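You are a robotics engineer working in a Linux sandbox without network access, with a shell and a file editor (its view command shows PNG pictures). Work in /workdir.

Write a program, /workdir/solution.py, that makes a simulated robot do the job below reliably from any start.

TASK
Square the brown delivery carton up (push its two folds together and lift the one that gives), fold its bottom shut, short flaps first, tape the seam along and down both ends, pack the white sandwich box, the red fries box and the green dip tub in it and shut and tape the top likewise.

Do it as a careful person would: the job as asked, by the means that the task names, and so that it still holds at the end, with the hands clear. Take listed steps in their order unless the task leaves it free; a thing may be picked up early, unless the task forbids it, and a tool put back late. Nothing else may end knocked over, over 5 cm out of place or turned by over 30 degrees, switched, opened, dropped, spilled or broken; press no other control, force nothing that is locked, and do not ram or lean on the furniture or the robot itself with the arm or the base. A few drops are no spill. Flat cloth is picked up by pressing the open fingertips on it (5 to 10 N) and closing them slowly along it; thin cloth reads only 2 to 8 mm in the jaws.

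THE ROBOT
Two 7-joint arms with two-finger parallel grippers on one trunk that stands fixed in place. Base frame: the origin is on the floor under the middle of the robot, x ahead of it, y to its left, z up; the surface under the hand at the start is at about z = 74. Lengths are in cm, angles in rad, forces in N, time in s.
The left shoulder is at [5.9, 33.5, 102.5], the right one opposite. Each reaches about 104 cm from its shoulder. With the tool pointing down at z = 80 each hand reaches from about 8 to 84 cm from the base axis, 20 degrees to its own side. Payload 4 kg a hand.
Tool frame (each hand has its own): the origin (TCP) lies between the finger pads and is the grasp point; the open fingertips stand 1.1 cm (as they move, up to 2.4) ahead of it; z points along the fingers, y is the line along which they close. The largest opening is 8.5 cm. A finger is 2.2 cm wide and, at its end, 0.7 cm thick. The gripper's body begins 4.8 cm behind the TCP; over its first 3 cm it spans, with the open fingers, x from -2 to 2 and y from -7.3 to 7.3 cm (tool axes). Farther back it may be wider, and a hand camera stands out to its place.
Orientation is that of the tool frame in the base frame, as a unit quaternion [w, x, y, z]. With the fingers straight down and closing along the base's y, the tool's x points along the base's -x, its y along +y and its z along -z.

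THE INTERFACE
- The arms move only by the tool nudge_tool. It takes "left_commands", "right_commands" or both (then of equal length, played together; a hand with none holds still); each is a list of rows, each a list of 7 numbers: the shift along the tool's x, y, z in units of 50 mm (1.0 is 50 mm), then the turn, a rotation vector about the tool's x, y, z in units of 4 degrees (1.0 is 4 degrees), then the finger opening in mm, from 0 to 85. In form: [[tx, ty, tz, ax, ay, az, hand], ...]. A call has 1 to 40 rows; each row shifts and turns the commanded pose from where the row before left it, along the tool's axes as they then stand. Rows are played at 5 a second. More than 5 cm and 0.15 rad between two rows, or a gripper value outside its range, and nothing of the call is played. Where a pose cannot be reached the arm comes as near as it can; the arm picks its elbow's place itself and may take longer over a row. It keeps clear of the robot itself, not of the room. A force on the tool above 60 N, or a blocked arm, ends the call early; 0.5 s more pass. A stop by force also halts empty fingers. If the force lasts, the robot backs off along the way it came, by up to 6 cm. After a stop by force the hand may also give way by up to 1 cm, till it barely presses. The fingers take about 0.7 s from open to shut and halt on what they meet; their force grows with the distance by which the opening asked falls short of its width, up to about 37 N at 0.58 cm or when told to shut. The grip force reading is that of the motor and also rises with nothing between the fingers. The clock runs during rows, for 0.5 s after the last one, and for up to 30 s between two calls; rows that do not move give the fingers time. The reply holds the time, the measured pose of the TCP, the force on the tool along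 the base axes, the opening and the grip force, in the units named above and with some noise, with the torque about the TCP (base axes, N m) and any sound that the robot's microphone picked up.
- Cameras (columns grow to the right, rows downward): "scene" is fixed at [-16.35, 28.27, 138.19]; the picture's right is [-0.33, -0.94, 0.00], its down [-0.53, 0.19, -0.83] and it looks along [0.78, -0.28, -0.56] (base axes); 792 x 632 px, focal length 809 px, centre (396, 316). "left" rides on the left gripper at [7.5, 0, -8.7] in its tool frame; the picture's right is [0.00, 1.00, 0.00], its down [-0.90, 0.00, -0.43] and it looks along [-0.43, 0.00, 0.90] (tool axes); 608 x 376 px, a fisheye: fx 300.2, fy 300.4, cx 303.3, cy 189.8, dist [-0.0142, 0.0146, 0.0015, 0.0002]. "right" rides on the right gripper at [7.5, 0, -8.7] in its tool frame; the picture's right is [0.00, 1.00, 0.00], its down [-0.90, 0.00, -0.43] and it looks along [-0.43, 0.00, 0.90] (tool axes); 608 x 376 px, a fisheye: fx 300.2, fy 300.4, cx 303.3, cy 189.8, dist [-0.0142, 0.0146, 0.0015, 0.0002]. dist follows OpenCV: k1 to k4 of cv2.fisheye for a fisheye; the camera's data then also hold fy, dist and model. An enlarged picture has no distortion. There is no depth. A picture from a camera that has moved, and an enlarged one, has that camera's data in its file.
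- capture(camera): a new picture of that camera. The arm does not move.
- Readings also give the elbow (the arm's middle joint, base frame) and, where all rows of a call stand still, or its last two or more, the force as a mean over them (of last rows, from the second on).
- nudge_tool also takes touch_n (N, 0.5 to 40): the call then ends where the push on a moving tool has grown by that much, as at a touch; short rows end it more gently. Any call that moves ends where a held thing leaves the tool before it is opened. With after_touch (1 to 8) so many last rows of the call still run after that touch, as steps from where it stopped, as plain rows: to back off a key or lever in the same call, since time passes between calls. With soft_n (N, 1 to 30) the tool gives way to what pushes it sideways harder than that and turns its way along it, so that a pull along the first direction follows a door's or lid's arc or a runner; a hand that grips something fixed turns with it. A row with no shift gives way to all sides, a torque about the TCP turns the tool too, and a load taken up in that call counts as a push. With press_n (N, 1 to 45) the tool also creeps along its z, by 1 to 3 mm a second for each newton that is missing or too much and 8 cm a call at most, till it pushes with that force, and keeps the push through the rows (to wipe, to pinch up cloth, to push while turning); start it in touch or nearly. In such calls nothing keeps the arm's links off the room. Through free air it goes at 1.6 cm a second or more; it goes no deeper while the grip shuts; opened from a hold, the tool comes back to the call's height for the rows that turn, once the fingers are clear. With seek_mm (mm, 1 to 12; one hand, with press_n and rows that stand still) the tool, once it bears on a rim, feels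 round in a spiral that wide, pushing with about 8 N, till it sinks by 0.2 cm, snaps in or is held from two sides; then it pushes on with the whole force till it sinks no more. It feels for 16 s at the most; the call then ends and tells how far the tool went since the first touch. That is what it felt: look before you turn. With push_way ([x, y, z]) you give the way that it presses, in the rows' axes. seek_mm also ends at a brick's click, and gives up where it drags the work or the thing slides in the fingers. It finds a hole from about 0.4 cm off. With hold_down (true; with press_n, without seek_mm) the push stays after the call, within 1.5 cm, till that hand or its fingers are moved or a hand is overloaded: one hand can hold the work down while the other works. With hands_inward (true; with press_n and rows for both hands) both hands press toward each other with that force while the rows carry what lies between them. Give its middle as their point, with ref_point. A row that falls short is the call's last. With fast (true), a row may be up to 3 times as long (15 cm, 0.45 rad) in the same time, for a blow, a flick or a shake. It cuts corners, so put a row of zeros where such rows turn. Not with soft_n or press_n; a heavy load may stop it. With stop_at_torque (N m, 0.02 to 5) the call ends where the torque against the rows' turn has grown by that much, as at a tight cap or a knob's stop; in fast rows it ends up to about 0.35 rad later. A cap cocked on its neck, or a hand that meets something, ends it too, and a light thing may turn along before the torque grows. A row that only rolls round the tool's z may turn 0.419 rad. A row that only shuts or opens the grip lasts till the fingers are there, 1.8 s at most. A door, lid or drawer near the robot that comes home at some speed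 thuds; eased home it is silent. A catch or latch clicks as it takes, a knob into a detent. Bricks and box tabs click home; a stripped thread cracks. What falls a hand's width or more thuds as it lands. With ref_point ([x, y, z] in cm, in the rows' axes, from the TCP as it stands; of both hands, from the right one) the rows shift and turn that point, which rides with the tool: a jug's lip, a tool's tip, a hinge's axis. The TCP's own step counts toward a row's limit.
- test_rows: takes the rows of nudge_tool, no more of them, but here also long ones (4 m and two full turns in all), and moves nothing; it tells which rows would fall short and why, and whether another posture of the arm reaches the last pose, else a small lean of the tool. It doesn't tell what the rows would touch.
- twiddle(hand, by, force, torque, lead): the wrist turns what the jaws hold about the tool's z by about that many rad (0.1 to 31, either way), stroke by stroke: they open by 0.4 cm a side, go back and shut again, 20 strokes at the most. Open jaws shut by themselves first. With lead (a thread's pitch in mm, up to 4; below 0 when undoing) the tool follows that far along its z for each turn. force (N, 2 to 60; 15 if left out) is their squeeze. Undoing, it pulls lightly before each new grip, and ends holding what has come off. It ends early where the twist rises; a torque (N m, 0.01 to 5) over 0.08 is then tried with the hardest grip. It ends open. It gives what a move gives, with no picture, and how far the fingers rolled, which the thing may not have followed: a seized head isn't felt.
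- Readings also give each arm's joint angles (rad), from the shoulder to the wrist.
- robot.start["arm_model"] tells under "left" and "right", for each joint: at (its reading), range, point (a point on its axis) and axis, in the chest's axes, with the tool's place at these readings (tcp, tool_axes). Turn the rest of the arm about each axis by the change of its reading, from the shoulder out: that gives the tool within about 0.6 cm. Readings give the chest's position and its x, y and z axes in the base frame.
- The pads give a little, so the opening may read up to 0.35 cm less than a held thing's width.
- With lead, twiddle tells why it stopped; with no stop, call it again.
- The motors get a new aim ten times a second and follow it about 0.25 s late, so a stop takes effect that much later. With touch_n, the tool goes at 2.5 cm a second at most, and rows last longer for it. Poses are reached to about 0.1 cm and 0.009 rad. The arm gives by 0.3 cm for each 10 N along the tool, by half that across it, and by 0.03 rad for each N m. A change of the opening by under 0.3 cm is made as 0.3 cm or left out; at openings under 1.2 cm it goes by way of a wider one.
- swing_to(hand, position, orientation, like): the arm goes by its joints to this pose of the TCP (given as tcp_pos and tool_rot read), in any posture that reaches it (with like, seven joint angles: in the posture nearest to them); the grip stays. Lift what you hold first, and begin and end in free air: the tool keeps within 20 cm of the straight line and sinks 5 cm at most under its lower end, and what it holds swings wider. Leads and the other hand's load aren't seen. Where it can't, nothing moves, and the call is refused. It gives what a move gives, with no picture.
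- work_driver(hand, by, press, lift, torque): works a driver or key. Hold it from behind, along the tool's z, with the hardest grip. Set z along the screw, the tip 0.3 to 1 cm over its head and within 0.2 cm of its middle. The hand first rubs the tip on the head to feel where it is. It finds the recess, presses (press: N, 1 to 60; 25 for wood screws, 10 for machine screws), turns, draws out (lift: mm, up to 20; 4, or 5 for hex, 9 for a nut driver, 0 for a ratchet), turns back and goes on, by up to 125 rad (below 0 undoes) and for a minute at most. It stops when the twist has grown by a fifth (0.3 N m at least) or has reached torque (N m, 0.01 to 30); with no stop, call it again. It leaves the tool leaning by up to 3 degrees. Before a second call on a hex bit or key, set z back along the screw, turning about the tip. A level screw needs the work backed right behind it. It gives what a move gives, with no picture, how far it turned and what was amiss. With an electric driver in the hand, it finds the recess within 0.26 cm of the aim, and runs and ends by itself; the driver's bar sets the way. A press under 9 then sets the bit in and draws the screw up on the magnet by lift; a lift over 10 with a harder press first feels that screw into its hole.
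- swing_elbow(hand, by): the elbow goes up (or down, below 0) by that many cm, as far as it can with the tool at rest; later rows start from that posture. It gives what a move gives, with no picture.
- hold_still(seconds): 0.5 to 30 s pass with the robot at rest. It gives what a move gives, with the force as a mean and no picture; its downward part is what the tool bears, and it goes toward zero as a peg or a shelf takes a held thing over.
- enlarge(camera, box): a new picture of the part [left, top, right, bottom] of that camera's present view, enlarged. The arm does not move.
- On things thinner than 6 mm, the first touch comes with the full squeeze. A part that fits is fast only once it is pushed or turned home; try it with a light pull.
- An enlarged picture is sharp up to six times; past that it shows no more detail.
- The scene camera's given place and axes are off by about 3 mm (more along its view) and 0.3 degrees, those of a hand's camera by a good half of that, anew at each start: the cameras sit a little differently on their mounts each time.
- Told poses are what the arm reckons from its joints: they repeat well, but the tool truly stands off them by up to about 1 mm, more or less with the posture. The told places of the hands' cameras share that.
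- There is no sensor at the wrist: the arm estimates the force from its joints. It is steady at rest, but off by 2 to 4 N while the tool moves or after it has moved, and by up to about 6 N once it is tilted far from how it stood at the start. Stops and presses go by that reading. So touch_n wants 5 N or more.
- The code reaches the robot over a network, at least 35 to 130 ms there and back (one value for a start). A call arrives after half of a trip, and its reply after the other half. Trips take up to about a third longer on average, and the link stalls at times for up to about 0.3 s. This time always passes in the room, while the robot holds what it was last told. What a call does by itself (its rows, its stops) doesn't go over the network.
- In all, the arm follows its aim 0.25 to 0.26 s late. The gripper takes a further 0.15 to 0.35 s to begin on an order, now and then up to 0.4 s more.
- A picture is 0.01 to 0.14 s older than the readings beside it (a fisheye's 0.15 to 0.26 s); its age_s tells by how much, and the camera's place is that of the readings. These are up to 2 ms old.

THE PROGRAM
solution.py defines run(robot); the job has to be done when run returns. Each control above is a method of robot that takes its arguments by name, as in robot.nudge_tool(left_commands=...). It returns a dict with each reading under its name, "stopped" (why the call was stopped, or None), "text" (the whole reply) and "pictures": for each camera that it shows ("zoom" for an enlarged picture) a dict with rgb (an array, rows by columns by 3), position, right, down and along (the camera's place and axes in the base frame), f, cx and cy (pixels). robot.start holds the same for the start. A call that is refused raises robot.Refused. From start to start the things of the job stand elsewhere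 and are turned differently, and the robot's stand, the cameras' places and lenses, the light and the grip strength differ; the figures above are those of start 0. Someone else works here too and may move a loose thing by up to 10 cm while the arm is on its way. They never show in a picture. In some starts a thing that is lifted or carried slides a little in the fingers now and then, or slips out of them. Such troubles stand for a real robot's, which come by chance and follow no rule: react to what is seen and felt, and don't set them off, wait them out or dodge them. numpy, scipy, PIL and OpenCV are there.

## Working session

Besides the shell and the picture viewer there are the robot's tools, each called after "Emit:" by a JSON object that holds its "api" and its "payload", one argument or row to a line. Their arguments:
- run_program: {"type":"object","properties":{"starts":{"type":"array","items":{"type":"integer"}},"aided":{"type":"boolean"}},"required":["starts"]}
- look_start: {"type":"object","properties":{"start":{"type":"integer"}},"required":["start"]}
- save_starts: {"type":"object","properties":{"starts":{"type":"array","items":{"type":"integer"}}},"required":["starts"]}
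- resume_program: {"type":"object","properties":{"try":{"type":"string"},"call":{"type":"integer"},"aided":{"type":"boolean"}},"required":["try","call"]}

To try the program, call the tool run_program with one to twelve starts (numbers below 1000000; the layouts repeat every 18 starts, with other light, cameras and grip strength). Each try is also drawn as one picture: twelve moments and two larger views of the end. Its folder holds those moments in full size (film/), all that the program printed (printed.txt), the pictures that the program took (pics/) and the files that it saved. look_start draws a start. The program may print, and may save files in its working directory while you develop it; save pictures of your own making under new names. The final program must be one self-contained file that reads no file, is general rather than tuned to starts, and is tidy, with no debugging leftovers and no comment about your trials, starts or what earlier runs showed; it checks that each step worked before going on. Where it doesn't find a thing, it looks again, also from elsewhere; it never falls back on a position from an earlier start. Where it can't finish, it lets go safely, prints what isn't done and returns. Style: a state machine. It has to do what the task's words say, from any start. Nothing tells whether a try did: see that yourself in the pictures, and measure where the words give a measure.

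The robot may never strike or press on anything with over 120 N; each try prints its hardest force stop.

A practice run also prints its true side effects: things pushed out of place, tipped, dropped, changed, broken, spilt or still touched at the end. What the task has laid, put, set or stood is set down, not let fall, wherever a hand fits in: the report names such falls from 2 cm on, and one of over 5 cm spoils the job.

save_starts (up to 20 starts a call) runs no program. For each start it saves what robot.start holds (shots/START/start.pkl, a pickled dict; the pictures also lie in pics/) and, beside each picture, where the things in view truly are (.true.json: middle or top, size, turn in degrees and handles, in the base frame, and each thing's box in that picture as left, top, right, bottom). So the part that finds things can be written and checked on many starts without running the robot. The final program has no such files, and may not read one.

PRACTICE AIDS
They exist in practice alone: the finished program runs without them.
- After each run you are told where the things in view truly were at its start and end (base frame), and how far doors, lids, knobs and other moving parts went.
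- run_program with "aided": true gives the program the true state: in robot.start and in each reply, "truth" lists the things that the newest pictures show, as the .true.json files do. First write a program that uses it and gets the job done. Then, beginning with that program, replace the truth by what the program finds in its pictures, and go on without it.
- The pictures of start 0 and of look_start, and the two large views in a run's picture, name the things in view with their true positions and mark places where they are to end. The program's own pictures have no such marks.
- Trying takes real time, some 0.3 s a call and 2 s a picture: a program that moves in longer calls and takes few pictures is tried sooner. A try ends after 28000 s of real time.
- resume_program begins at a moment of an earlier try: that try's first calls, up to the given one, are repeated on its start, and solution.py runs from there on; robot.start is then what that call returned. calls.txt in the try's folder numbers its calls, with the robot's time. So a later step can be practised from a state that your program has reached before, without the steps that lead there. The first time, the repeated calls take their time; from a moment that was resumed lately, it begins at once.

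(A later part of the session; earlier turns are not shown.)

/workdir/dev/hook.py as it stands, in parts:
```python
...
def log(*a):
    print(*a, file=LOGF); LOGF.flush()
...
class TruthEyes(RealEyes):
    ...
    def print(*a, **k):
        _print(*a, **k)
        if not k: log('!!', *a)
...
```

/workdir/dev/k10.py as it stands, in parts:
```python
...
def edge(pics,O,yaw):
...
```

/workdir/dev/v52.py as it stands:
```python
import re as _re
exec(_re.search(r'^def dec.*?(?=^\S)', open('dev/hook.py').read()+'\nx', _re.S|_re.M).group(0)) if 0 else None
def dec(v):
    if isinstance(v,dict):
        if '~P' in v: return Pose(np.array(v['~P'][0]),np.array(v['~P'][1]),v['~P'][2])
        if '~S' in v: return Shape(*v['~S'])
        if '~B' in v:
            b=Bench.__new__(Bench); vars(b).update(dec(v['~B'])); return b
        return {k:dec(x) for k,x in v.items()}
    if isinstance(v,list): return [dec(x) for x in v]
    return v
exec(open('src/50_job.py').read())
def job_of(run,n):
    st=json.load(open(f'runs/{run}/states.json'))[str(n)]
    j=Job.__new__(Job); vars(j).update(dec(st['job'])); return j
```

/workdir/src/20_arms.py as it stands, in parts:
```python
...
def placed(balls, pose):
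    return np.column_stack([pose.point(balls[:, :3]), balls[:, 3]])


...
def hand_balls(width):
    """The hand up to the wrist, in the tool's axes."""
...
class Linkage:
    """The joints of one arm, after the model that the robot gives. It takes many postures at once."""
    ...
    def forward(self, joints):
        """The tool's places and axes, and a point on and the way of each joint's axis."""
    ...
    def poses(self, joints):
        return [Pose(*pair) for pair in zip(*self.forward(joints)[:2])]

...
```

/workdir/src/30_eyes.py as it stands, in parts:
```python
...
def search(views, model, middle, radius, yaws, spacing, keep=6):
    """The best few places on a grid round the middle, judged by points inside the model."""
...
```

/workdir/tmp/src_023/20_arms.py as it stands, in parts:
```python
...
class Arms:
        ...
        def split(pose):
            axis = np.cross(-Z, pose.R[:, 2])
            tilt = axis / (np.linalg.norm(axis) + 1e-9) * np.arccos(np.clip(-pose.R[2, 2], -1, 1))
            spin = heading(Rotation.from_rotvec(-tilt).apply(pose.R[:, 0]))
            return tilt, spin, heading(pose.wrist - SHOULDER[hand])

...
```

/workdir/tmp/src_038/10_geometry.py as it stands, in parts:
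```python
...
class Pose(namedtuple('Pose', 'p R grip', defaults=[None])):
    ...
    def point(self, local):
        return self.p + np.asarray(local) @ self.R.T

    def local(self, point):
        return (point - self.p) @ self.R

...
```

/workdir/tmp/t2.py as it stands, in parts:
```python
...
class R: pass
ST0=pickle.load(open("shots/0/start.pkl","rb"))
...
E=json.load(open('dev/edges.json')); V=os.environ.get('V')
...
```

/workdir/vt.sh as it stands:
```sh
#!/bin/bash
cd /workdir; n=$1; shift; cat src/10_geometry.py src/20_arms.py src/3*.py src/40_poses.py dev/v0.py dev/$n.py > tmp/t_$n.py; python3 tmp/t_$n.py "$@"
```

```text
truly, at the start (base frame, cm): brown delivery carton middle [60.6, -10.1, 74.2], turned -53.0 degrees; white sandwich box middle [52.6, 12.3, 77.3], turned -135.0 degrees; brown delivery carton inside top [57.0, -12.8, 82.8], turned -53.0 degrees; red fries box middle [46.1, 19.2, 77.2], turned -140.0 degrees; green dip tub middle [40.0, 25.8, 77.1], turned -137.0 degrees; black order board middle [46.5, 18.9, 74.6], turned -137.0 degrees; brown delivery carton left bottom flap middle [51.2, -12.7, 74.9], turned to 0.0 degrees (shut 90.0, open 0.0); brown delivery carton front bottom flap middle [53.0, -15.7, 74.2], turned to 0.0 degrees (shut 90.0, open 0.0); brown delivery carton back bottom flap middle [63.1, -29.4, 75.2], turned to 0.0 degrees (shut 90.0, open 0.0); brown delivery carton left wall middle [58.5, -7.3, 74.9], turned to 2.0 degrees (shut 90.0, open 0.0); brown delivery carton left top flap middle [65.7, -1.9, 74.9], turned to 0.0 degrees (shut 90.0, open 0.0); brown delivery carton right bottom flap middle [65.6, -31.9, 74.5], turned to -0.0 degrees (shut 90.0, open 0.0); brown delivery carton back wall middle [70.7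, -23.8, 75.2], turned to 178.0 degrees (shut 90.0, open 0.0); brown delivery carton front top flap middle [68.1, -4.5, 74.2], turned to 0.0 degrees (shut 90.0, open 0.0); brown delivery carton right wall middle [72.8, -26.6, 74.5], turned to 2.0 degrees (shut 90.0, open 0.0); brown delivery carton back top flap middle [78.2, -18.2, 75.2], turned to 0.0 degrees (shut 90.0, open 0.0)
truly, at the end (base frame, cm): brown delivery carton middle [70.9, -16.1, 79.2], turned -64.0 degrees; white sandwich box middle [52.6, 12.3, 77.3], turned -135.0 degrees; brown delivery carton inside top [63.1, -19.8, 74.8], turned -64.0 degrees; red fries box middle [46.1, 19.2, 77.2], turned -140.0 degrees; green dip tub middle [40.0, 25.8, 77.1], turned -137.0 degrees; brown delivery carton right top flap middle [68.4, -30.8, 88.2], turned to -0.0 degrees (shut 90.0, open 0.0); brown delivery carton right wall middle [68.3, -30.8, 79.2], turned to 89.8 degrees (shut 90.0, open 0.0); brown delivery carton back top flap middle [55.3, -23.6, 88.6], turned to 1.1 degrees (shut 90.0, open 0.0); brown delivery carton front top flap middle [70.9, -16.0, 88.6], turned to -0.3 degrees (shut 90.0, open 0.0); brown delivery carton back wall middle [55.2, -23.6, 79.2], turned to 90.2 degrees (shut 90.0, open 0.0); red tape gun middle [89.5, -37.7, 76.9], turned 45.0 degrees; brown delivery carton back bottom flap middle [59.1, -21.8, 74.2], turned to 90.1 degrees (shut 90.0, open 0.0); brown delivery carton front bottom flap middle [67.0, -17.9, 74.2], turned to 90.1 degrees (shut 90.0, open 0.0); brown delivery carton left top flap middle [57.8, -8.9, 88.2], turned to 0.0 degrees (shut 90.0, open 0.0); brown delivery carton left bottom flap middle [59.6, -12.8, 74.6], turned to 89.8 degrees (shut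 90.0, open 0.0); brown delivery carton left wall middle [57.8, -8.9, 79.2], turned to 89.8 degrees (shut 90.0, open 0.0)
truly, parts that move: brown delivery carton left bottom flap turns from 90 (shut) to 0 (open) degrees: 0 at the start, 0 to 128.2 on the way, 89.8 at the end; brown delivery carton front bottom flap turns from 90 (shut) to 0 (open) degrees: 0 at the start, 0 to 90.3 on the way, 90.1 at the end; brown delivery carton back bottom flap turns from 90 (shut) to 0 (open) degrees: 0 at the start, -0.2 to 90.3 on the way, 90.1 at the end; brown delivery carton left wall turns from 90 (shut) to 0 (open) degrees: 2 at the start, 2 to 135 on the way, 89.8 at the end; brown delivery carton left top flap turns from 90 (shut) to 0 (open) degrees: 0 at the start, 0 to 0 on the way, 0 at the end; brown delivery carton right bottom flap turns from 90 (shut) to 0 (open) degrees: -0 at the start, -0 to 127.7 on the way, 89.8 at the end; brown delivery carton back wall turns from 90 (shut) to 0 (open) degrees: 178 at the start, 45 to 178 on the way, 90.2 at the end; brown delivery carton front top flap turns from 90 (shut) to 0 (open) degrees: 0 at the start, -0.9 to 1.1 on the way, -0.3 at the end
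put_in: the left arm does not get there
back_off: an arm was stopped: stopped in row 1 (left hand): the force on the tool passed its limit at 60 N (the readings are from after the stop); the commanded pose is now the measured one
put_in: the left arm does not get there
put_in: the left arm does not get there
put_in: the left arm does not get there
put_in: the left arm does not get there
Not done: packing it, taping its top
```

```bash
cd /workdir; for s in 257 278 263 274; do echo "== $s"; grep -m1 -B7 -A3 "!! put_in" runs/042_start$s/log.txt | cut -c1-420; done
```

```text
== 257
[202] 453s carry:350<turn:309 |l p(-14.8 0.9 8.2) e(-1.6 0.1 0.0) F(0 -0 -1) w6.05/0 q(-0.2 1.5 -1.4 1.3 -2.3 -0.9 0.1) |r p(16.3 -1.3 8.8) e(1.5 -0.2 -0.1) F(-4 -0 2) q(-0.5 1.1 -0.4 1.1 -0.4 1.1 -0.8) => lw=90 d(0.6 -0.4) -2 t90
[203] 454s carry:351<turn:309 |l p(-18.8 0.9 12.1) e(-4.1 0.1 3.9) F(-1 0 -1) w6.05/0 q(-0.3 1.4 -1.5 1.4 -2.3 -0.9 0.1) |r p(20.2 -1.4 12.8) e(4.0 -0.3 3.9) F(-2 0 1) q(-0.5 1.1 -0.4 0.9 -0.3 1.2 -0.8)
   see likeliest  (3, 90, 0, 0, 0)  0.9s
>> pack at call 206
>> put_in at call 206
[207] 458s stand_by:199<pick:662 swing_to |l p(-21.1 17.5 39.2) e(-1.8 15.5 27.1) F(1 1 -0) w6.05/0 q(-0.5 0.8 -1.4 1.5 -2.1 -0.7 0.2) like(-0.0 0.0 -0.0 -0.0 0.0 -0.0 -0.0) => lw=90 d(-0.1 0.2) -3 t90
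[208] 461s stand_by:199<pick:662 swing_to |l p(-33.9 29.1 60.3) e(-12.8 11.6 21.1) F(8 -2 -42) w5.92/0 q(-0.9 0.3 -1.2 1.6 -1.4 -0.0 0.5) like(0.2 0.2 -0.0 -0.0 -0.1 -0.2 -0.1) STOP stopped (left hand): the force on the tool passed its limit at 64 N (the readings are from after the stop); the commanded pose is now the measured one
!! put_in: the left arm does not get there
[209] 463s back_off:138<recover:81 |r p(19.5 -1.4 12.8) e(-0.0 -0.0 0.1) F(-2 2 0) w0.99/0 q(-0.5 1.1 -0.4 0.9 -0.3 1.2 -0.8)
[210] 465s back_off:139<recover:81 |r p(20.6 -2.4 15.8) e(1.1 -1.1 3.1) F(-2 1 1) w0.99/0 q(-0.5 1.0 -0.4 0.9 -0.3 1.3 -0.8)
[211] 466s rise:127<back_off:140 |r p(20.5 -2.4 24.6) e(-0.1 -0.0 8.9) F(-2 1 0) w0.99/0 q(-0.5 1.0 -0.3 0.8 -0.4 1.5 -0.9)
== 278
[205] 464s carry:350<turn:309 |l p(-14.4 1.1 8.1) e(-1.6 0.1 -0.1) F(-1 -2 -2) w6.01/0 q(-0.2 1.5 -1.4 1.3 -2.3 -0.9 0.1) |r p(16.4 -1.3 8.9) e(1.4 -0.1 0.0) F(1 -1 1) q(-0.4 1.0 -0.2 1.1 -0.6 1.1 -0.6) => lw=90 d(0.8 -0.1) -2 t90
[206] 465s carry:351<turn:309 |l p(-18.5 1.3 12.0) e(-4.1 0.2 3.8) F(-1 -1 -2) w6.01/0 q(-0.3 1.4 -1.5 1.4 -2.3 -0.9 0.1) |r p(20.4 -1.6 12.8) e(3.9 -0.3 3.9) F(2 1 -2) q(-0.4 1.0 -0.2 1.0 -0.5 1.3 -0.7)
   see likeliest  (3, 90, 0, 0, 0)  1.0s
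>> pack at call 209
>> put_in at call 209
[210] 470s stand_by:199<pick:662 swing_to |l p(-21.9 15.4 39.3) e(-2.9 15.4 27.2) F(-1 -1 -0) w6.01/0 q(-0.5 0.8 -1.4 1.5 -2.1 -0.7 0.2) like(0.0 0.0 0.0 0.0 -0.0 -0.0 0.0) => lw=90 d(0.3 -0.3) 1 t90
[211] 472s stand_by:199<pick:662 swing_to |l p(-35.4 26.0 60.3) e(-13.6 10.6 21.0) F(10 0 -48) w5.85/0 q(-1.0 0.4 -1.4 1.6 -1.3 -0.1 0.4) like(0.1 0.3 -0.2 -0.0 0.0 -0.3 -0.1) STOP stopped (left hand): the force on the tool passed its limit at 66 N (the readings are from after the stop); the commanded pose is now the measured one
!! put_in: the left arm does not get there
[212] 473s back_off:138<recover:81 |r p(19.9 -0.6 12.8) e(-0.0 -0.0 0.1) F(-0 0 -1) w0.99/0 q(-0.4 1.0 -0.2 1.0 -0.5 1.3 -0.7) STOP stopped in row 1 (left hand): the force on the tool passed its limit at 60 N (the readings are from after the stop); the commanded pose is now the mea
!! back_off: an arm was stopped: stopped in row 1 (left hand): the force on the tool passed its limit at 60 N (the readings are from after the stop); the commanded pose is now the measured one
>> locate_food at call 212
== 263
[206] 449s carry:350<turn:309 |l p(-13.1 1.5 8.1) e(-1.6 0.2 -0.1) F(-0 4 -0) w6.00/0 q(-0.3 1.5 -1.5 1.3 -2.3 -1.0 0.2) |r p(17.8 -2.5 8.9) e(1.6 -0.1 0.0) F(-0 0 1) q(-0.3 1.1 -0.2 1.0 -0.5 1.1 -0.8) => lw=90 d(2.3 -0.3) -6 t90
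[207] 451s carry:351<turn:309 |l p(-17.1 2.0 12.0) e(-4.1 0.5 3.9) F(-2 2 0) w6.00/0 q(-0.4 1.4 -1.5 1.4 -2.3 -1.0 0.2) |r p(21.8 -2.9 12.9) e(4.1 -0.4 4.0) F(-0 1 -1) q(-0.3 1.1 -0.2 0.9 -0.5 1.3 -0.8)
   see likeliest  (3, 90, 0, 0, 0)  1.0s
>> pack at call 210
>> put_in at call 210
[211] 455s stand_by:199<pick:662 swing_to |l p(-22.2 16.9 39.8) e(-2.6 15.3 27.7) F(-0 2 -0) w6.00/0 q(-0.5 0.8 -1.5 1.4 -2.1 -0.8 0.3) like(0.0 0.0 -0.0 -0.0 0.0 -0.0 -0.0) => lw=90 d(-0.2 0.2) -4 t90
[212] 458s stand_by:199<pick:662 swing_to |l p(-33.3 27.5 60.1) e(-11.1 10.6 20.3) F(4 3 -19) w5.88/0 q(-0.9 0.4 -1.2 1.6 -1.4 -0.1 0.3) like(0.3 0.2 0.0 -0.0 -0.1 -0.3 -0.3) STOP stopped (left hand): the force on the tool passed its limit at 61 N (the readings are from after the stop); the commanded pose is now the measured one
!! put_in: the left arm does not get there
[213] 460s back_off:138<recover:81 |r p(19.4 -1.5 12.8) e(0.1 0.0 -0.0) F(1 1 -0) w1.00/0 q(-0.3 1.1 -0.2 0.9 -0.5 1.3 -0.8)
[214] 461s back_off:139<recover:81 |r p(20.6 -2.6 15.9) e(1.2 -1.0 3.0) F(1 1 -2) w1.00/0 q(-0.4 1.1 -0.2 0.8 -0.5 1.3 -0.8)
[215] 463s rise:127<back_off:140 |r p(19.9 -3.1 24.5) e(-0.6 -0.5 8.7) F(1 1 -2) w1.00/0 q(-0.3 1.0 -0.2 0.7 -0.5 1.5 -0.9)
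== 274
[206] 461s carry:350<turn:309 |l p(-14.4 1.6 8.2) e(-1.6 0.1 -0.0) F(2 2 2) w6.01/0 q(-0.2 1.5 -1.5 1.3 -2.2 -0.9 0.1) |r p(16.5 -0.8 8.9) e(1.4 -0.2 -0.0) F(-1 1 1) q(-0.4 1.0 -0.1 1.1 -0.6 1.1 -0.6) => lw=90 d(1.0 0.4) -2 t90
[207] 462s carry:351<turn:309 |l p(-18.4 1.8 12.0) e(-4.1 0.2 3.9) F(3 2 1) w6.01/0 q(-0.3 1.4 -1.5 1.4 -2.3 -0.9 0.1) |r p(20.5 -0.9 12.8) e(3.9 -0.2 3.9) F(-1 0 1) q(-0.4 1.0 -0.1 0.9 -0.6 1.3 -0.7)
   see likeliest  (3, 90, 0, 0, 0)  1.0s
>> pack at call 210
>> put_in at call 210
[211] 466s stand_by:199<pick:662 swing_to |l p(-21.9 16.9 39.1) e(-2.0 15.4 27.0) F(1 1 -1) w6.01/0 q(-0.5 0.8 -1.4 1.5 -2.1 -0.7 0.2) like(-0.0 0.0 -0.0 -0.0 0.0 -0.0 0.0) => lw=90 d(-0.5 0.2) -2 t90
[212] 469s stand_by:199<pick:662 swing_to |l p(-34.6 27.6 60.1) e(-12.7 10.7 21.0) F(15 -1 -46) w5.67/0 q(-0.8 0.3 -1.1 1.6 -1.6 0.0 0.6) like(0.3 0.1 0.1 -0.0 -0.3 -0.1 0.0) STOP stopped (left hand): the force on the tool passed its limit at 60 N (the readings are from after the stop); the commanded pose is now the measured one
!! put_in: the left arm does not get there
[213] 472s back_off:138<recover:81 |r p(19.0 -0.9 12.7) e(-0.0 -0.0 0.0) F(-2 1 1) w0.99/0 q(-0.4 1.0 -0.1 0.9 -0.6 1.3 -0.7)
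[214] 473s back_off:139<recover:81 |r p(20.1 -2.0 15.8) e(1.1 -1.1 3.1) F(-1 1 0) w0.99/0 q(-0.4 1.0 -0.1 0.9 -0.6 1.4 -0.7)
[215] 474s rise:127<back_off:140 |r p(20.0 -2.0 24.7) e(-0.1 -0.1 9.0) F(-2 0 0) w0.99/0 q(-0.4 0.9 -0.1 0.8 -0.6 1.5 -0.8)
```

```bash
cd /workdir && echo "== 272"; grep -m1 -B22 -A6 "!! fold_long" runs/042_start272/log.txt | cut -c1-380; echo == 273; sed -n 1,40p runs/042_start273/log.txt | cut -c1-260
```

```text
== 272
   see carton  (66.3 -9.9) -62 err(-0.0 0.2) 0.0 (0.96 0.91 87121.20) 0.9s
[54] 124s fold_short:376 |l p(-16.1 -0.4 25.6) e(1.8 0.1 -5.0) F(-1 3 -0) q(0.1 0.6 -0.9 1.5 1.1 1.1 -0.2) |r p(15.9 -0.4 25.6) e(-2.3 0.1 -5.0) F(0 2 -1) q(0.1 0.7 0.3 1.1 -0.7 1.1 -0.7) => lw=91 d(0.0 -0.2) 0 t90
[55] 130s fold_short:377 |l p(-6.6 1.1 17.1) e(9.5 1.5 -8.5) F(1 2 -0) q(0.3 1.0 -0.9 1.1 1.0 1.1 -0.1) |r p(6.5 1.2 17.0) e(-9.6 1.6 -8.6) F(-4 1 1) q(0.3 0.8 0.3 1.1 -0.6 1.1 -0.9) => lbf=130 lw=90 rbf=126 d(0.2 0.4) 0 t90
[56] 141s fold_short:378 hold_still => lbf=130 lw=90 rbf=127 d(0.2 0.3) 0 t90
[57] 144s fold_short:379 |l p(-9.2 1.2 24.5) e(-2.6 0.0 7.6) F(-0 2 -2) q(0.2 0.8 -0.9 1.3 1.0 1.1 -0.1) |r p(9.2 1.2 24.5) e(2.6 0.1 7.5) F(-0 2 -2) q(0.1 0.8 0.2 1.0 -0.6 1.2 -0.8) => lbf=79 lw=90 rbf=77 d(0.2 0.3) 0 t90
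[58] 146s fold_short:380 |l p(-18.1 -0.3 30.7) e(-8.9 -1.5 6.2) F(-0 2 -1) q(0.1 0.6 -1.0 1.5 1.0 1.1 -0.1) |r p(18.0 -0.3 30.6) e(8.9 -1.5 6.1) F(-2 2 -1) q(0.0 0.7 0.3 0.9 -0.7 1.3 -0.7)
[59] 149s watch:210<fold_short:381 |r p(17.9 -5.0 30.9) e(-0.1 -4.6 0.3) F(-2 3 -1) w8.52/0 q(-0.1 0.7 0.2 0.9 -0.7 1.4 -0.7)
[60] 152s watch:210<fold_short:381 swing_to |l p(-18.5 -1.3 20.3) e(-0.4 -0.9 -10.3) F(-1 1 -1) q(-0.3 0.7 -1.0 1.9 0.9 0.4 0.1) like(0.0 -0.0 0.0 0.0 -0.0 -0.0 0.0)
[61] 155s watch:210<fold_short:381 swing_to |l p(-23.0 -2.0 25.9) e(-4.6 -0.7 5.6) F(-1 1 -1) q(-0.8 0.8 -1.1 2.2 0.8 -0.4 0.2) like(0.0 -0.0 0.0 -0.0 0.0 -0.0 -0.0)
[62] 157s watch:210<fold_short:381 |l p(-23.0 -2.0 25.9) e(0.0 -0.0 -0.0) F(-1 1 -1) w8.52/0 q(-0.8 0.8 -1.1 2.2 0.8 -0.4 0.2)
   see likeliest  (1, 90, 77, 0, 0)  1.2s
>> fold_long at call 65
[66] 162s close_in:146<find_carton:205 |r p(-0.4 2.4 31.9) e(-17.8 7.9 1.0) F(-2 2 -1) w8.52/0 q(0.4 0.8 0.2 0.7 -0.1 1.5 0.2) => lbf=79 lw=90 rbf=77 d(-0.3 -0.2) 0 t90
[67] 164s close_in:146<find_carton:205 swing_to |l p(-18.8 -8.7 25.3) e(4.7 -6.2 -0.6) F(-2 2 -0) w8.52/0 q(-0.4 0.7 -0.7 2.3 0.9 -0.8 0.1) like(-0.0 0.0 -0.0 -0.0 -0.0 0.0 0.0)
[68] 166s close_in:146<find_carton:205 |l p(-18.8 -8.7 25.3) e(-0.0 0.0 0.0) F(-2 2 -0) w4.04/0 q(-0.4 0.7 -0.7 2.3 0.9 -0.8 0.1)
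   see carton  (66.7 -10.2) -63 err(0.3 -0.1) -0.5 (0.94 0.85 113763.00) 1.0s
[72] 169s fold_long:399 |l p(-11.8 -8.7 25.4) e(6.9 -0.2 0.0) F(-1 1 -0) w4.04/0 q(-0.2 0.8 -0.7 2.1 0.8 -0.7 0.1) => lbf=79 lw=90 rbf=77 d(-0.3 0.1) 1 t90
[73] 171s fold_long:400 |l p(-11.8 -8.7 25.4) e(-0.0 -0.0 0.1) F(-1 2 -0) w0.36/17 q(-0.2 0.8 -0.7 2.2 0.8 -0.7 0.1) => lbf=79 lw=90 rbf=77 d(-0.3 0.0) 1 t90
[74] 174s fold_long:404 |r p(-0.1 5.4 18.5) e(0.3 2.7 -13.5) F(0 1 1) w8.52/0 q(0.4 0.9 0.2 0.9 -0.2 1.2 0.2) => lbf=99 lw=90 rbf=100 d(-0.3 -0.1) 1 t90
[75] 176s fold_long:405 |l p(-11.8 -3.9 23.5) e(0.0 4.8 -1.8) F(-0 1 3) w0.40/17 q(-0.5 1.2 -1.1 1.9 1.6 -0.4 -1.0) => lbf=99 fbf=44 lw=90 rbf=100 d(-0.2 0.1) -0 t90
[76] 180s fold_long:407 |r p(9.0 5.3 31.9) e(9.0 -0.2 13.4) F(-2 -1 0) w8.52/0 q(0.2 1.1 0.2 0.0 -0.3 1.8 0.2) ['right hand out of reach, approached as far as the arm can: row 12 (row 12: joint 4 at its end (1 is at the shoulder); short by 1.1 cm and 0.0 rad)'] => lbf=87 fbf=44 lw=90 rbf=87 d(-0.2 0.1) 1 t90
[77] 181s fold_long:407 |r p(9.9 5.2 31.8) e(0.9 -0.1 -0.0) F(-2 1 -2) w8.52/0 q(0.2 1.1 0.2 0.0 -0.3 1.8 0.3) ['right hand out of reach, approached as far as the arm can: row 1 (row 1: joint 4 at its end (1 is at the shoulder); short by 2.1 cm and 0.0 rad)']
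!! fold_long: the right arm does not get there
[78] 183s back_off:138<recover:81 |l p(-11.8 -3.9 23.5) e(-0.0 -0.0 0.0) F(-1 1 3) w1.48/1 q(-0.5 1.2 -1.1 1.9 1.5 -0.4 -1.0) => lbf=86 fbf=39 lw=90 rbf=86 d(-0.2 0.2) 1 t90
[79] 184s back_off:139<recover:81 |l p(-14.2 -3.5 24.8) e(-2.4 0.4 1.3) F(0 2 -1) w1.40/0 q(-0.6 1.1 -1.1 1.9 1.6 -0.4 -1.1) => lbf=85 fbf=23 lw=89 Ktf=2 rbf=82 d(-1.4 1.2) -6 t90
[80] 186s back_off:138<recover:81 |r p(9.9 5.2 31.8) e(-0.0 0.0 0.0) F(-2 1 -2) w8.52/0 q(0.2 1.1 0.2 0.0 -0.3 1.8 0.3)
[81] 186s back_off:139<recover:81 |r p(9.9 5.0 32.6) e(-0.0 -0.2 0.7) F(-2 2 -2) w8.52/0 q(0.2 1.1 0.2 0.0 -0.3 1.8 0.3) ['right hand out of reach, approached as far as the arm can: row 2 (row 2: joint 4 at its end (1 is at the shoulder); short by 0.9 cm and 0.0 rad)']
[82] 188s back_off:139<recover:81 |r p(9.8 4.7 33.5) e(-0.1 -0.3 0.9) F(-1 1 -1) w8.52/0 q(0.2 1.1 0.2 0.0 -0.3 1.8 0.3) ['right hand out of reach, approached as far as the arm can: row 1 (row 1: joint 4 at its end (1 is at the shoulder); short by 1.0 cm and 0.017 rad)']
[83] 189s back_off:139<recover:81 |r p(9.7 4.6 33.8) e(-0.1 -0.1 0.3) F(-2 2 -2) w8.52/0 q(0.2 1.1 0.2 0.0 -0.3 1.8 0.3) ['right hand out of reach, approached as far as the arm can: row 1 (row 1: joint 4 at its end (1 is at the shoulder); short by 1.4 cm and 0.017 rad)']
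== 273
   survey {'carton': ('(61.2 1.3)', -44), 'fries box': ('(39.7 25.0)', 45), 'dip tub': ('(33.2 31.2)', 160), 'sandwich box': ('(46.5 18.7)', 52)}
[4] 14s survey:227 |r p(66.0 -40.0 110.0) e(12.4 -31.1 10.4) F(-1 -1 -0) w8.53/0 q(-0.1 0.3 0.0 1.4 -0.1 0.9 0.2) => lw=2
[5] 15s survey:227 swing_to |l p(44.6 26.4 113.9) e(-2.7 -0.6 13.8) F(1 1 1) w8.53/0 q(-0.3 -0.0 -0.5 1.7 0.1 1.2 2.6) like(0.1 -0.0 0.1 0.0 -0.0 -0.0 0.0)
[6] survey:227 REFUSED swing_to it found no way there; nothing moved
[6] 19s survey:227 swing_to |l p(41.1 21.8 118.3) e(-3.6 -4.6 4.4) F(0 1 2) w8.53/0 q(-0.8 -0.4 -0.8 1.7 -0.3 1.1 1.6) like(0.1 0.0 0.0 -0.0 0.1 -0.0 -0.1)
[7] survey:227 REFUSED swing_to it found no way there; nothing moved
[7] 22s survey:227 swing_to |l p(42.4 19.3 116.0) e(1.3 -2.6 -2.3) F(1 1 2) w8.53/0 q(-1.1 -0.6 -1.0 1.8 -0.4 1.1 1.1) like(0.0 0.0 -0.0 -0.0 0.1 -0.0 -0.1)
[8] survey:227 REFUSED swing_to it found no way there; nothing moved
[8] survey:227 REFUSED swing_to it found no way there; nothing moved
!! survey: it found no way there; nothing moved
   survey {'carton': ('(60.7 1.3)', -45), 'tape gun': ('(93.0 -34.8)', 54), 'fries box': ('(39.2 25.1)', 44), 'dip tub': ('(32.7 31.1)', 154), 'sandwich box': ('(46.3 18.7)', 50)}
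>> square at call 10
   see likeliest  (0, 2, 0, 0, 0)  2.3s
>> make_room at call 10
[11] 36s close_in:146<find_carton:205 |l p(-11.2 0.2 12.9) e(14.5 0.3 -29.1) F(0 1 2) q(-1.7 -1.0 -1.8 1.8 -1.0 0.8 -0.5) => lw=2 d(-0.0 0.0) 1 t0
   see carton  (60.6 1.1) -44 err(0.0 -0.2) -0.0 (0.97 1.00 118822.20) 1.0s
[15] 39s make_room:239 |l p(-11.2 0.1 4.8) e(-0.0 -0.4 -8.0) F(-1 -1 2) q(-1.8 -1.1 -1.9 1.9 -1.2 0.7 -0.4) => lw=2 d(-0.0 0.2) 0 t0
[16] 42s make_room:240 |l p(-11.1 0.1 3.4) e(0.0 0.0 -1.5) F(-1 0 4) q(-1.8 -1.2 -1.9 1.9 -1.3 0.6 -0.4) STOP stopped in row 11 (left hand): the force on the tool changed by as much as was asked; the commanded pose now lies on the row's line, as far along as t
[17] 44s make_room:241 |l p(-7.7 0.2 3.4) e(3.4 0.0 0.0) F(-3 0 4) q(-1.8 -1.2 -1.9 1.7 -1.2 0.7 -0.5) => lw=2 d(2.1 0.3) -1 t0
[18] close_in:146<find_carton:205 REFUSED swing_to it found no way there; nothing moved
[18] 46s close_in:146<find_carton:205 swing_to |l p(2.4 -7.9 22.8) e(10.1 -8.1 19.4) F(-1 1 2) q(-1.6 -1.0 -1.8 1.7 -1.3 0.5 -0.3) like(0.0 -0.0 0.0 -0.0 -0.0 0.0 0.0) => lw=2 d(2.2 0.3) -1 t0
[19] close_in:146<find_carton:205 REFUSED swing_to it found no way there; nothing moved
[19] close_in:146<find_carton:205 REFUSED swing_to it found no way there; nothing moved
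!! make_room: it found no way there; nothing moved
[19] 48s back_off:138<recover:81 |l p(2.4 -7.9 22.7) e(-0.0 0.0 -0.1) F(-1 1 2) w1.00/0 q(-1.6 -1.0 -1.8 1.7 -1.3 0.5 -0.3)
[20] 50s back_off:139<recover:81 |l p(0.8 -9.0 25.4) e(-1.6 -1.0 2.7) F(-2 2 3) w1.00/0 q(-1.5 -1.1 -1.5 1.8 -1.4 0.7 -0.3)
[21] 51s rise:127<back_off:140 |l p(0.8 -8.9 28.2) e(-0.0 0.0 2.7) F(-2 2 2) w1.00/0 q(-1.5 -1.0 -1.5 1.7 -1.3 0.8 -0.4)
>> make_room at call 21
[22] 54s close_in:146<find_carton:205 |l p(-11.2 0.0 12.9) e(-12.0 9.0 -15.3) F(0 -0 2) q(-1.7 -1.1 -1.6 1.8 -1.2 0.9 -0.4)
   see carton  (62.2 -0.3) -44 err(-0.0 -0.2) 0.7 (0.97 1.00 116397.20) 1.0s
[26] 60s close_in:146<find_carton:205 |l p(-11.1 0.2 12.8) e(2.3 0.3 -0.1) F(-0 0 1) q(-1.7 -1.2 -1.6 1.7 -1.1 1.0 -0.5) => lw=2 d(0.0 0.2) -1 t0
   see carton  (62.2 -0.3) -44 err(-0.0 -0.2) 1.0 (0.97 1.00 119294.80) 1.0s
[30] 63s make_room:239 |l p(-11.1 0.1 4.9) e(-0.0 -0.1 -7.9) F(0 1 3) q(-1.8 -1.3 -1.8 1.8 -1.3 0.8 -0.4)
[31] 66s make_room:240 |l p(-11.1 0.1 3.4) e(0.0 0.0 -1.5) F(0 2 3) q(-1.8 -1.3 -1.8 1.8 -1.3 0.8 -0.4) STOP stopped in row 11 (left hand): the force on the tool changed by as much as was asked; the commanded pose now lies on the row's line, as far along as t
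[32] 68s make_room:241 |l p(-7.6 0.2 3.4) e(3.5 0.0 0.0) F(-1 -1 5) q(-1.8 -1.3 -1.8 1.7 -1.3 0.9 -0.5) => lw=2 d(2.4 0.3) -1 t0
[33] 72s close_in:146<find_carton:205 |l p(-9.1 0.2 12.8) e(-1.5 0.0 9.4) F(-0 2 2) q(-1.8 -1.2 -1.6 1.7 -1.1 1.0 -0.5)
   see carton  (64.0 -2.1) -44 err(0.1 -0.3) 0.7 (0.98 1.00 119511.60) 0.9s
>> square at call 36
   see likeliest  (0, 2, 0, 0, 0)  2.5s
[37] 80s close_in:146<square:273 |r p(31.3 -0.8 13.3) e(3.4 25.0 -22.8) F(0 -2 -2) q(-0.3 1.2 -0.5 0.8 -0.3 0.9 1.2) => lw=2 d(-0.1 0.3) -1 t0
```

```bash
cd /workdir; diff <(grep -A3 "^def parked" tmp/src_038/40_poses.py) <(grep -A3 "^def parked" src/40_poses.py); grep -A5 "def clearance" tmp/src_038/50_job.py; ls runs/042_start257/film runs/042_start257/pics | head -30
```

```text
3c3
<     return Pose(vec(42, -48 * SIDE[hand], TABLE + 36), rot(Y, -15) @ aimed(-Z, X))
---
>     return Pose(vec(34, -50 * SIDE[hand], TABLE + 36), rot(Y, -15) @ aimed(-Z, X))
    def clearance(self, points):
        """The same, and from what lies low on the table or hangs high over it."""
        height = points[:, 2] - TABLE
        return np.minimum.reduce([self.room(points) if self.bench else height - 27, height - 5, 78 - height])

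    def lead(self, **order):
runs/042_start257/film:
00_0s.png
01_34s.png
02_73s.png
03_109s.png
04_151s.png
05_201s.png
06_259s.png
07_326s.png
08_416s.png
09_454s.png
10_483s.png
11_493s.png

runs/042_start257/pics:
000_left.json
000_left.png
000_right.json
000_right.png
000_scene.json
000_scene.png
001_scene.json
001_scene.png
002_left.json
002_left.png
003_right.json
003_right.png
011_scene.json
011_scene.png
012_left.json
```

View /workdir/runs/042_start257/film.png

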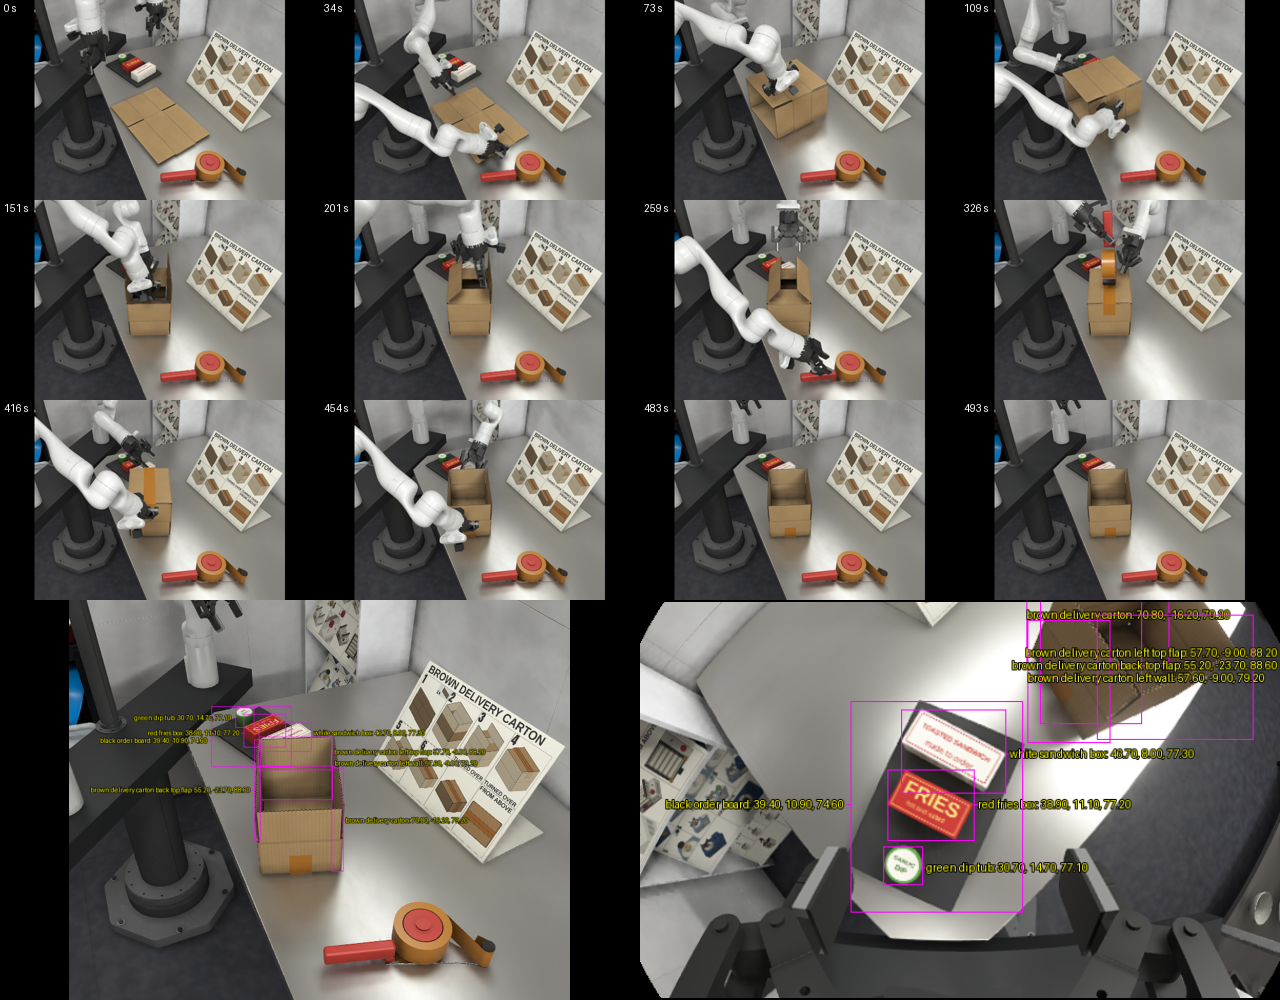

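```bash
cd /workdir && cat > dev/v54.py <<'E'
exec(open('dev/v52.py').read())
import re
lk=Linkage(ST0,'left')
for run,n,calls in (('042_start257',206,(207,208)),('042_start278',209,(210,211)),('042_start263',210,(211,212)),('042_start274',210,(211,212))):
    j=job_of(run,n)
    for l in open(f'runs/{run}/log.txt'):
        m=re.match(r'\[(\d+)\].*?\|l p\(([^)]*)\).*? q\(([^)]*)\)',l)
        if m and 'STOP' in l and int(m[1])>n:
            q=np.array(m[3].split(),float); p=j.box.point(np.array(m[2].split(),float)); t=lk.poses(q[None])[0]._replace(p=p)
            B=placed(hand_balls(6.0),t); E=j.bench.edge.local(B[:,:3]); top=(E[:,2]+B[:,3]).argmax(); far=(E[:,1]+B[:,3]).argmax()
            el=lk.forward(q[None])[2][0][3]
            print(run,m[1],'tcp',p,'edge',j.bench.edge.local(p),'z',t.R[:,2],'x',t.R[:,0],'top',E[top],B[top,3],'far',E[far],'elbow',j.bench.edge.local(el),re.search(r'F\([^)]*\)',l)[0])
E
./vt.sh v54; for f in runs/04[012]_start*/log.txt runs/039_start*/log.txt; do grep -H "passed its limit" $f | grep "^[^!]*\[" | cut -c1-150; done | grep -v "042_start2[57][78]" | head -20
```

```text
042_start257 208 tcp [ 71.82  23.64 134.3 ] edge [-20.45  53.22  60.3 ] z [ 0.94 -0.32 -0.13] x [0.34 0.86 0.38] top [-35.83  50.03  67.28] 3.2 far [-32.25  55.64  64.66] elbow [-75.98  25.12  68.87] F(8 -2 -42)
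042_start257 219 tcp [ 71.29  24.6  134.8 ] edge [-21.51  53.53  60.8 ] z [ 0.94 -0.32 -0.13] x [0.34 0.86 0.38] top [-36.89  50.33  67.78] 3.2 far [-33.31  55.95  65.16] elbow [-75.98  25.12  68.87] F(4 7 -45)
042_start257 223 tcp [ 73.79  32.27 135.9 ] edge [-25.15  60.73  61.9 ] z [ 0.99 -0.09 -0.06] x [0.11 0.95 0.28] top [-40.06  54.14  67.32] 3.2 far [-24.89  62.26  58.37] elbow [-80.75  31.78  65.72] F(19 -18 -51)
042_start257 227 tcp [ 74.01  34.56 136.2 ] edge [-26.61  62.5   62.2 ] z [ 0.98 -0.21 -0.05] x [0.21 0.9  0.37] top [-42.05  57.38  67.74] 3.2 far [-38.92  63.46  65.61] elbow [-81.98  35.18  63.58] F(-3 9 -18)
042_start257 231 tcp [ 73.7   33.47 136.6 ] edge [-26.07  61.51  62.6 ] z [ 0.99 -0.11 -0.01] x [0.11 0.92 0.37] top [-41.04  54.76  67.64] 3.2 far [-25.82  63.38  59.23] elbow [-83.02  38.4   61.09] F(4 6 -10)
042_start278 211 tcp [ 71.77  23.59 134.3 ] edge [-16.49  52.6   60.3 ] z [ 0.94 -0.32 -0.1 ] x [0.33 0.9  0.28] top [-32.27  49.56  66.38] 3.2 far [-28.62  55.05  63.59] elbow [-73.83  27.43  67.49] F(10 0 -48)
042_start278 216 tcp [ 72.81  25.62 135.8 ] edge [-17.21  54.76  61.8 ] z [ 0.95 -0.31  0.01] x [0.28 0.89 0.36] top [-33.32  50.89  66.37] 3.2 far [-29.57  56.71  64.56] elbow [-75.6   34.64  63.58] F(-0 -2 -8)
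042_start278 223 tcp [ 73.34  25.43 136.7 ] edge [-16.7  55.   62.7] z [ 0.93 -0.35  0.07] x [0.26 0.8  0.53] top [-32.81  50.87  67.02] 3.2 far [-28.87  56.8   66.26] elbow [-77.1   40.98  58.26] F(-4 8 -15)
042_start278 227 tcp [ 72.76  23.83 136.8 ] edge [-15.97  53.47  62.8 ] z [ 0.93 -0.35  0.07] x [0.24 0.75 0.62] top [-31.86  48.82  67.4 ] 3.2 far [-27.99  54.83  67.01] elbow [-77.1   40.98  58.26] F(-0 -4 -11)
042_start278 231 tcp [ 71.56  20.73 137.1 ] edge [-14.6   50.44  63.1 ] z [ 0.89 -0.45  0.08] x [0.27 0.67 0.69] top [-30.77  46.89  67.72] 3.2 far [-26.33  52.51  67.8 ] elbow [-77.1   40.98  58.26] F(-7 0 -5)
042_start263 212 tcp [ 74.16  27.29 134.1 ] edge [-21.37  52.17  60.1 ] z [ 0.95 -0.23 -0.19] x [0.25 0.96 0.11] top [-47.44  36.42  65.9 ] 5.0 far [-33.75  53.98  62.85] elbow [-76.45  23.82  67.48] F(4 3 -19)
042_start263 223 tcp [ 72.24  29.53 134.9 ] edge [-24.32  52.4   60.9 ] z [ 0.99 -0.13 -0.11] x [0.15 0.97 0.21] top [-39.52  46.85  66.7 ] 3.2 far [-36.83  52.74  63.64] elbow [-78.91  27.15  65.72] F(-6 10 -30)
042_start274 212 tcp [ 71.5   22.95 134.1 ] edge [-18.12  52.27  60.1 ] z [ 0.93 -0.32 -0.16] x [0.35 0.89 0.29] top [-33.57  49.55  67.12] 3.2 far [-30.01  54.95  64.06] elbow [-72.66  25.07  68.86] F(15 -1 -46)
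042_start274 219 tcp [ 71.08  21.37 134.4 ] edge [-17.31  50.86  60.4 ] z [ 0.94 -0.32 -0.13] x [0.34 0.82 0.47] top [-32.42  47.23  67.74] 3.2 far [-28.87  53.02  65.47] elbow [-73.9   24.87  68.87] F(3 -9 -38)
runs/042_start263/log.txt:[212] 458s stand_by:199<pick:662 swing_to |l p(-33.3 27.5 60.1) e(-11.1 10.6 20.3) F(4 3 -19) w5.88/0 q(-0.9 0.4 -1.2 1.6 -1
runs/042_start263/log.txt:[223] 480s stand_by:199<pick:662 swing_to |l p(-36.2 26.9 60.9) e(-2.7 1.3 0.8) F(-6 10 -30) w5.52/0 q(-1.0 0.5 -1.4 1.6 -1.
runs/042_start273/log.txt:[261] 577s stand_by:199<pick:662 swing_to |l p(-32.6 25.9 60.5) e(-11.2 8.9 21.2) F(16 15 -48) w6.05/0 q(-0.9 0.2 -1.0 1.6 -
runs/042_start273/log.txt:[268] 586s stand_by:199<pick:662 |l p(-32.6 24.7 61.3) e(-0.3 -0.5 0.9) F(-4 -5 -3) w5.99/0 q(-0.9 0.2 -0.9 1.7 -2.0 0.3 0.9
runs/042_start274/log.txt:[212] 469s stand_by:199<pick:662 swing_to |l p(-34.6 27.6 60.1) e(-12.7 10.7 21.0) F(15 -1 -46) w5.67/0 q(-0.8 0.3 -1.1 1.6 
runs/039_start255/log.txt:[264] 572s pick:641<put_in:944 |r p(-22.0 -2.6 15.0) e(-0.2 0.0 0.4) F(-1 -1 0) w7.88/0 q(0.6 0.7 -0.1 1.4 0.1 1.0 0.4) STOP
runs/039_start265/log.txt:[312] 679s close_in:145<pick:637 swing_to |l p(-73.6 23.1 44.5) e(6.1 7.6 4.3) F(-3 -9 3) w6.41/0 q(-2.0 0.2 -1.4 1.8 -0.4 0
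runs/039_start265/log.txt:[390] 828s close_in:145<pick:637 swing_to |l p(-74.4 19.5 36.7) e(4.4 10.0 -1.2) F(-8 -2 1) w7.16/11 q(-1.8 0.2 -1.2 1.9 -0.
runs/039_start265/log.txt:[402] 844s close_in:145<pick:637 swing_to |l p(-76.6 19.1 36.5) e(-2.2 -0.4 -0.2) F(-1 -7 4) w8.21/2 q(-1.9 0.1 -1.2 1.9 -0.
runs/039_start265/log.txt:[413] 859s close_in:145<pick:637 swing_to |l p(-81.9 18.6 36.8) e(-5.2 -0.5 0.3) F(-1 -7 6) w8.14/0 q(-2.0 0.1 -1.3 1.9 -0.4
runs/039_start265/log.txt:[424] 874s close_in:145<pick:637 swing_to |l p(-87.2 17.3 37.1) e(-5.3 -1.3 0.4) F(1 -9 7) w7.99/0 q(-2.1 0.1 -1.3 2.0 -0.5 
runs/039_start265/log.txt:[435] 889s close_in:145<pick:637 swing_to |l p(-95.5 13.7 37.3) e(-8.3 -3.6 0.2) F(1 -8 8) w8.32/5 q(-2.4 0.2 -1.4 2.0 -0.5 
```

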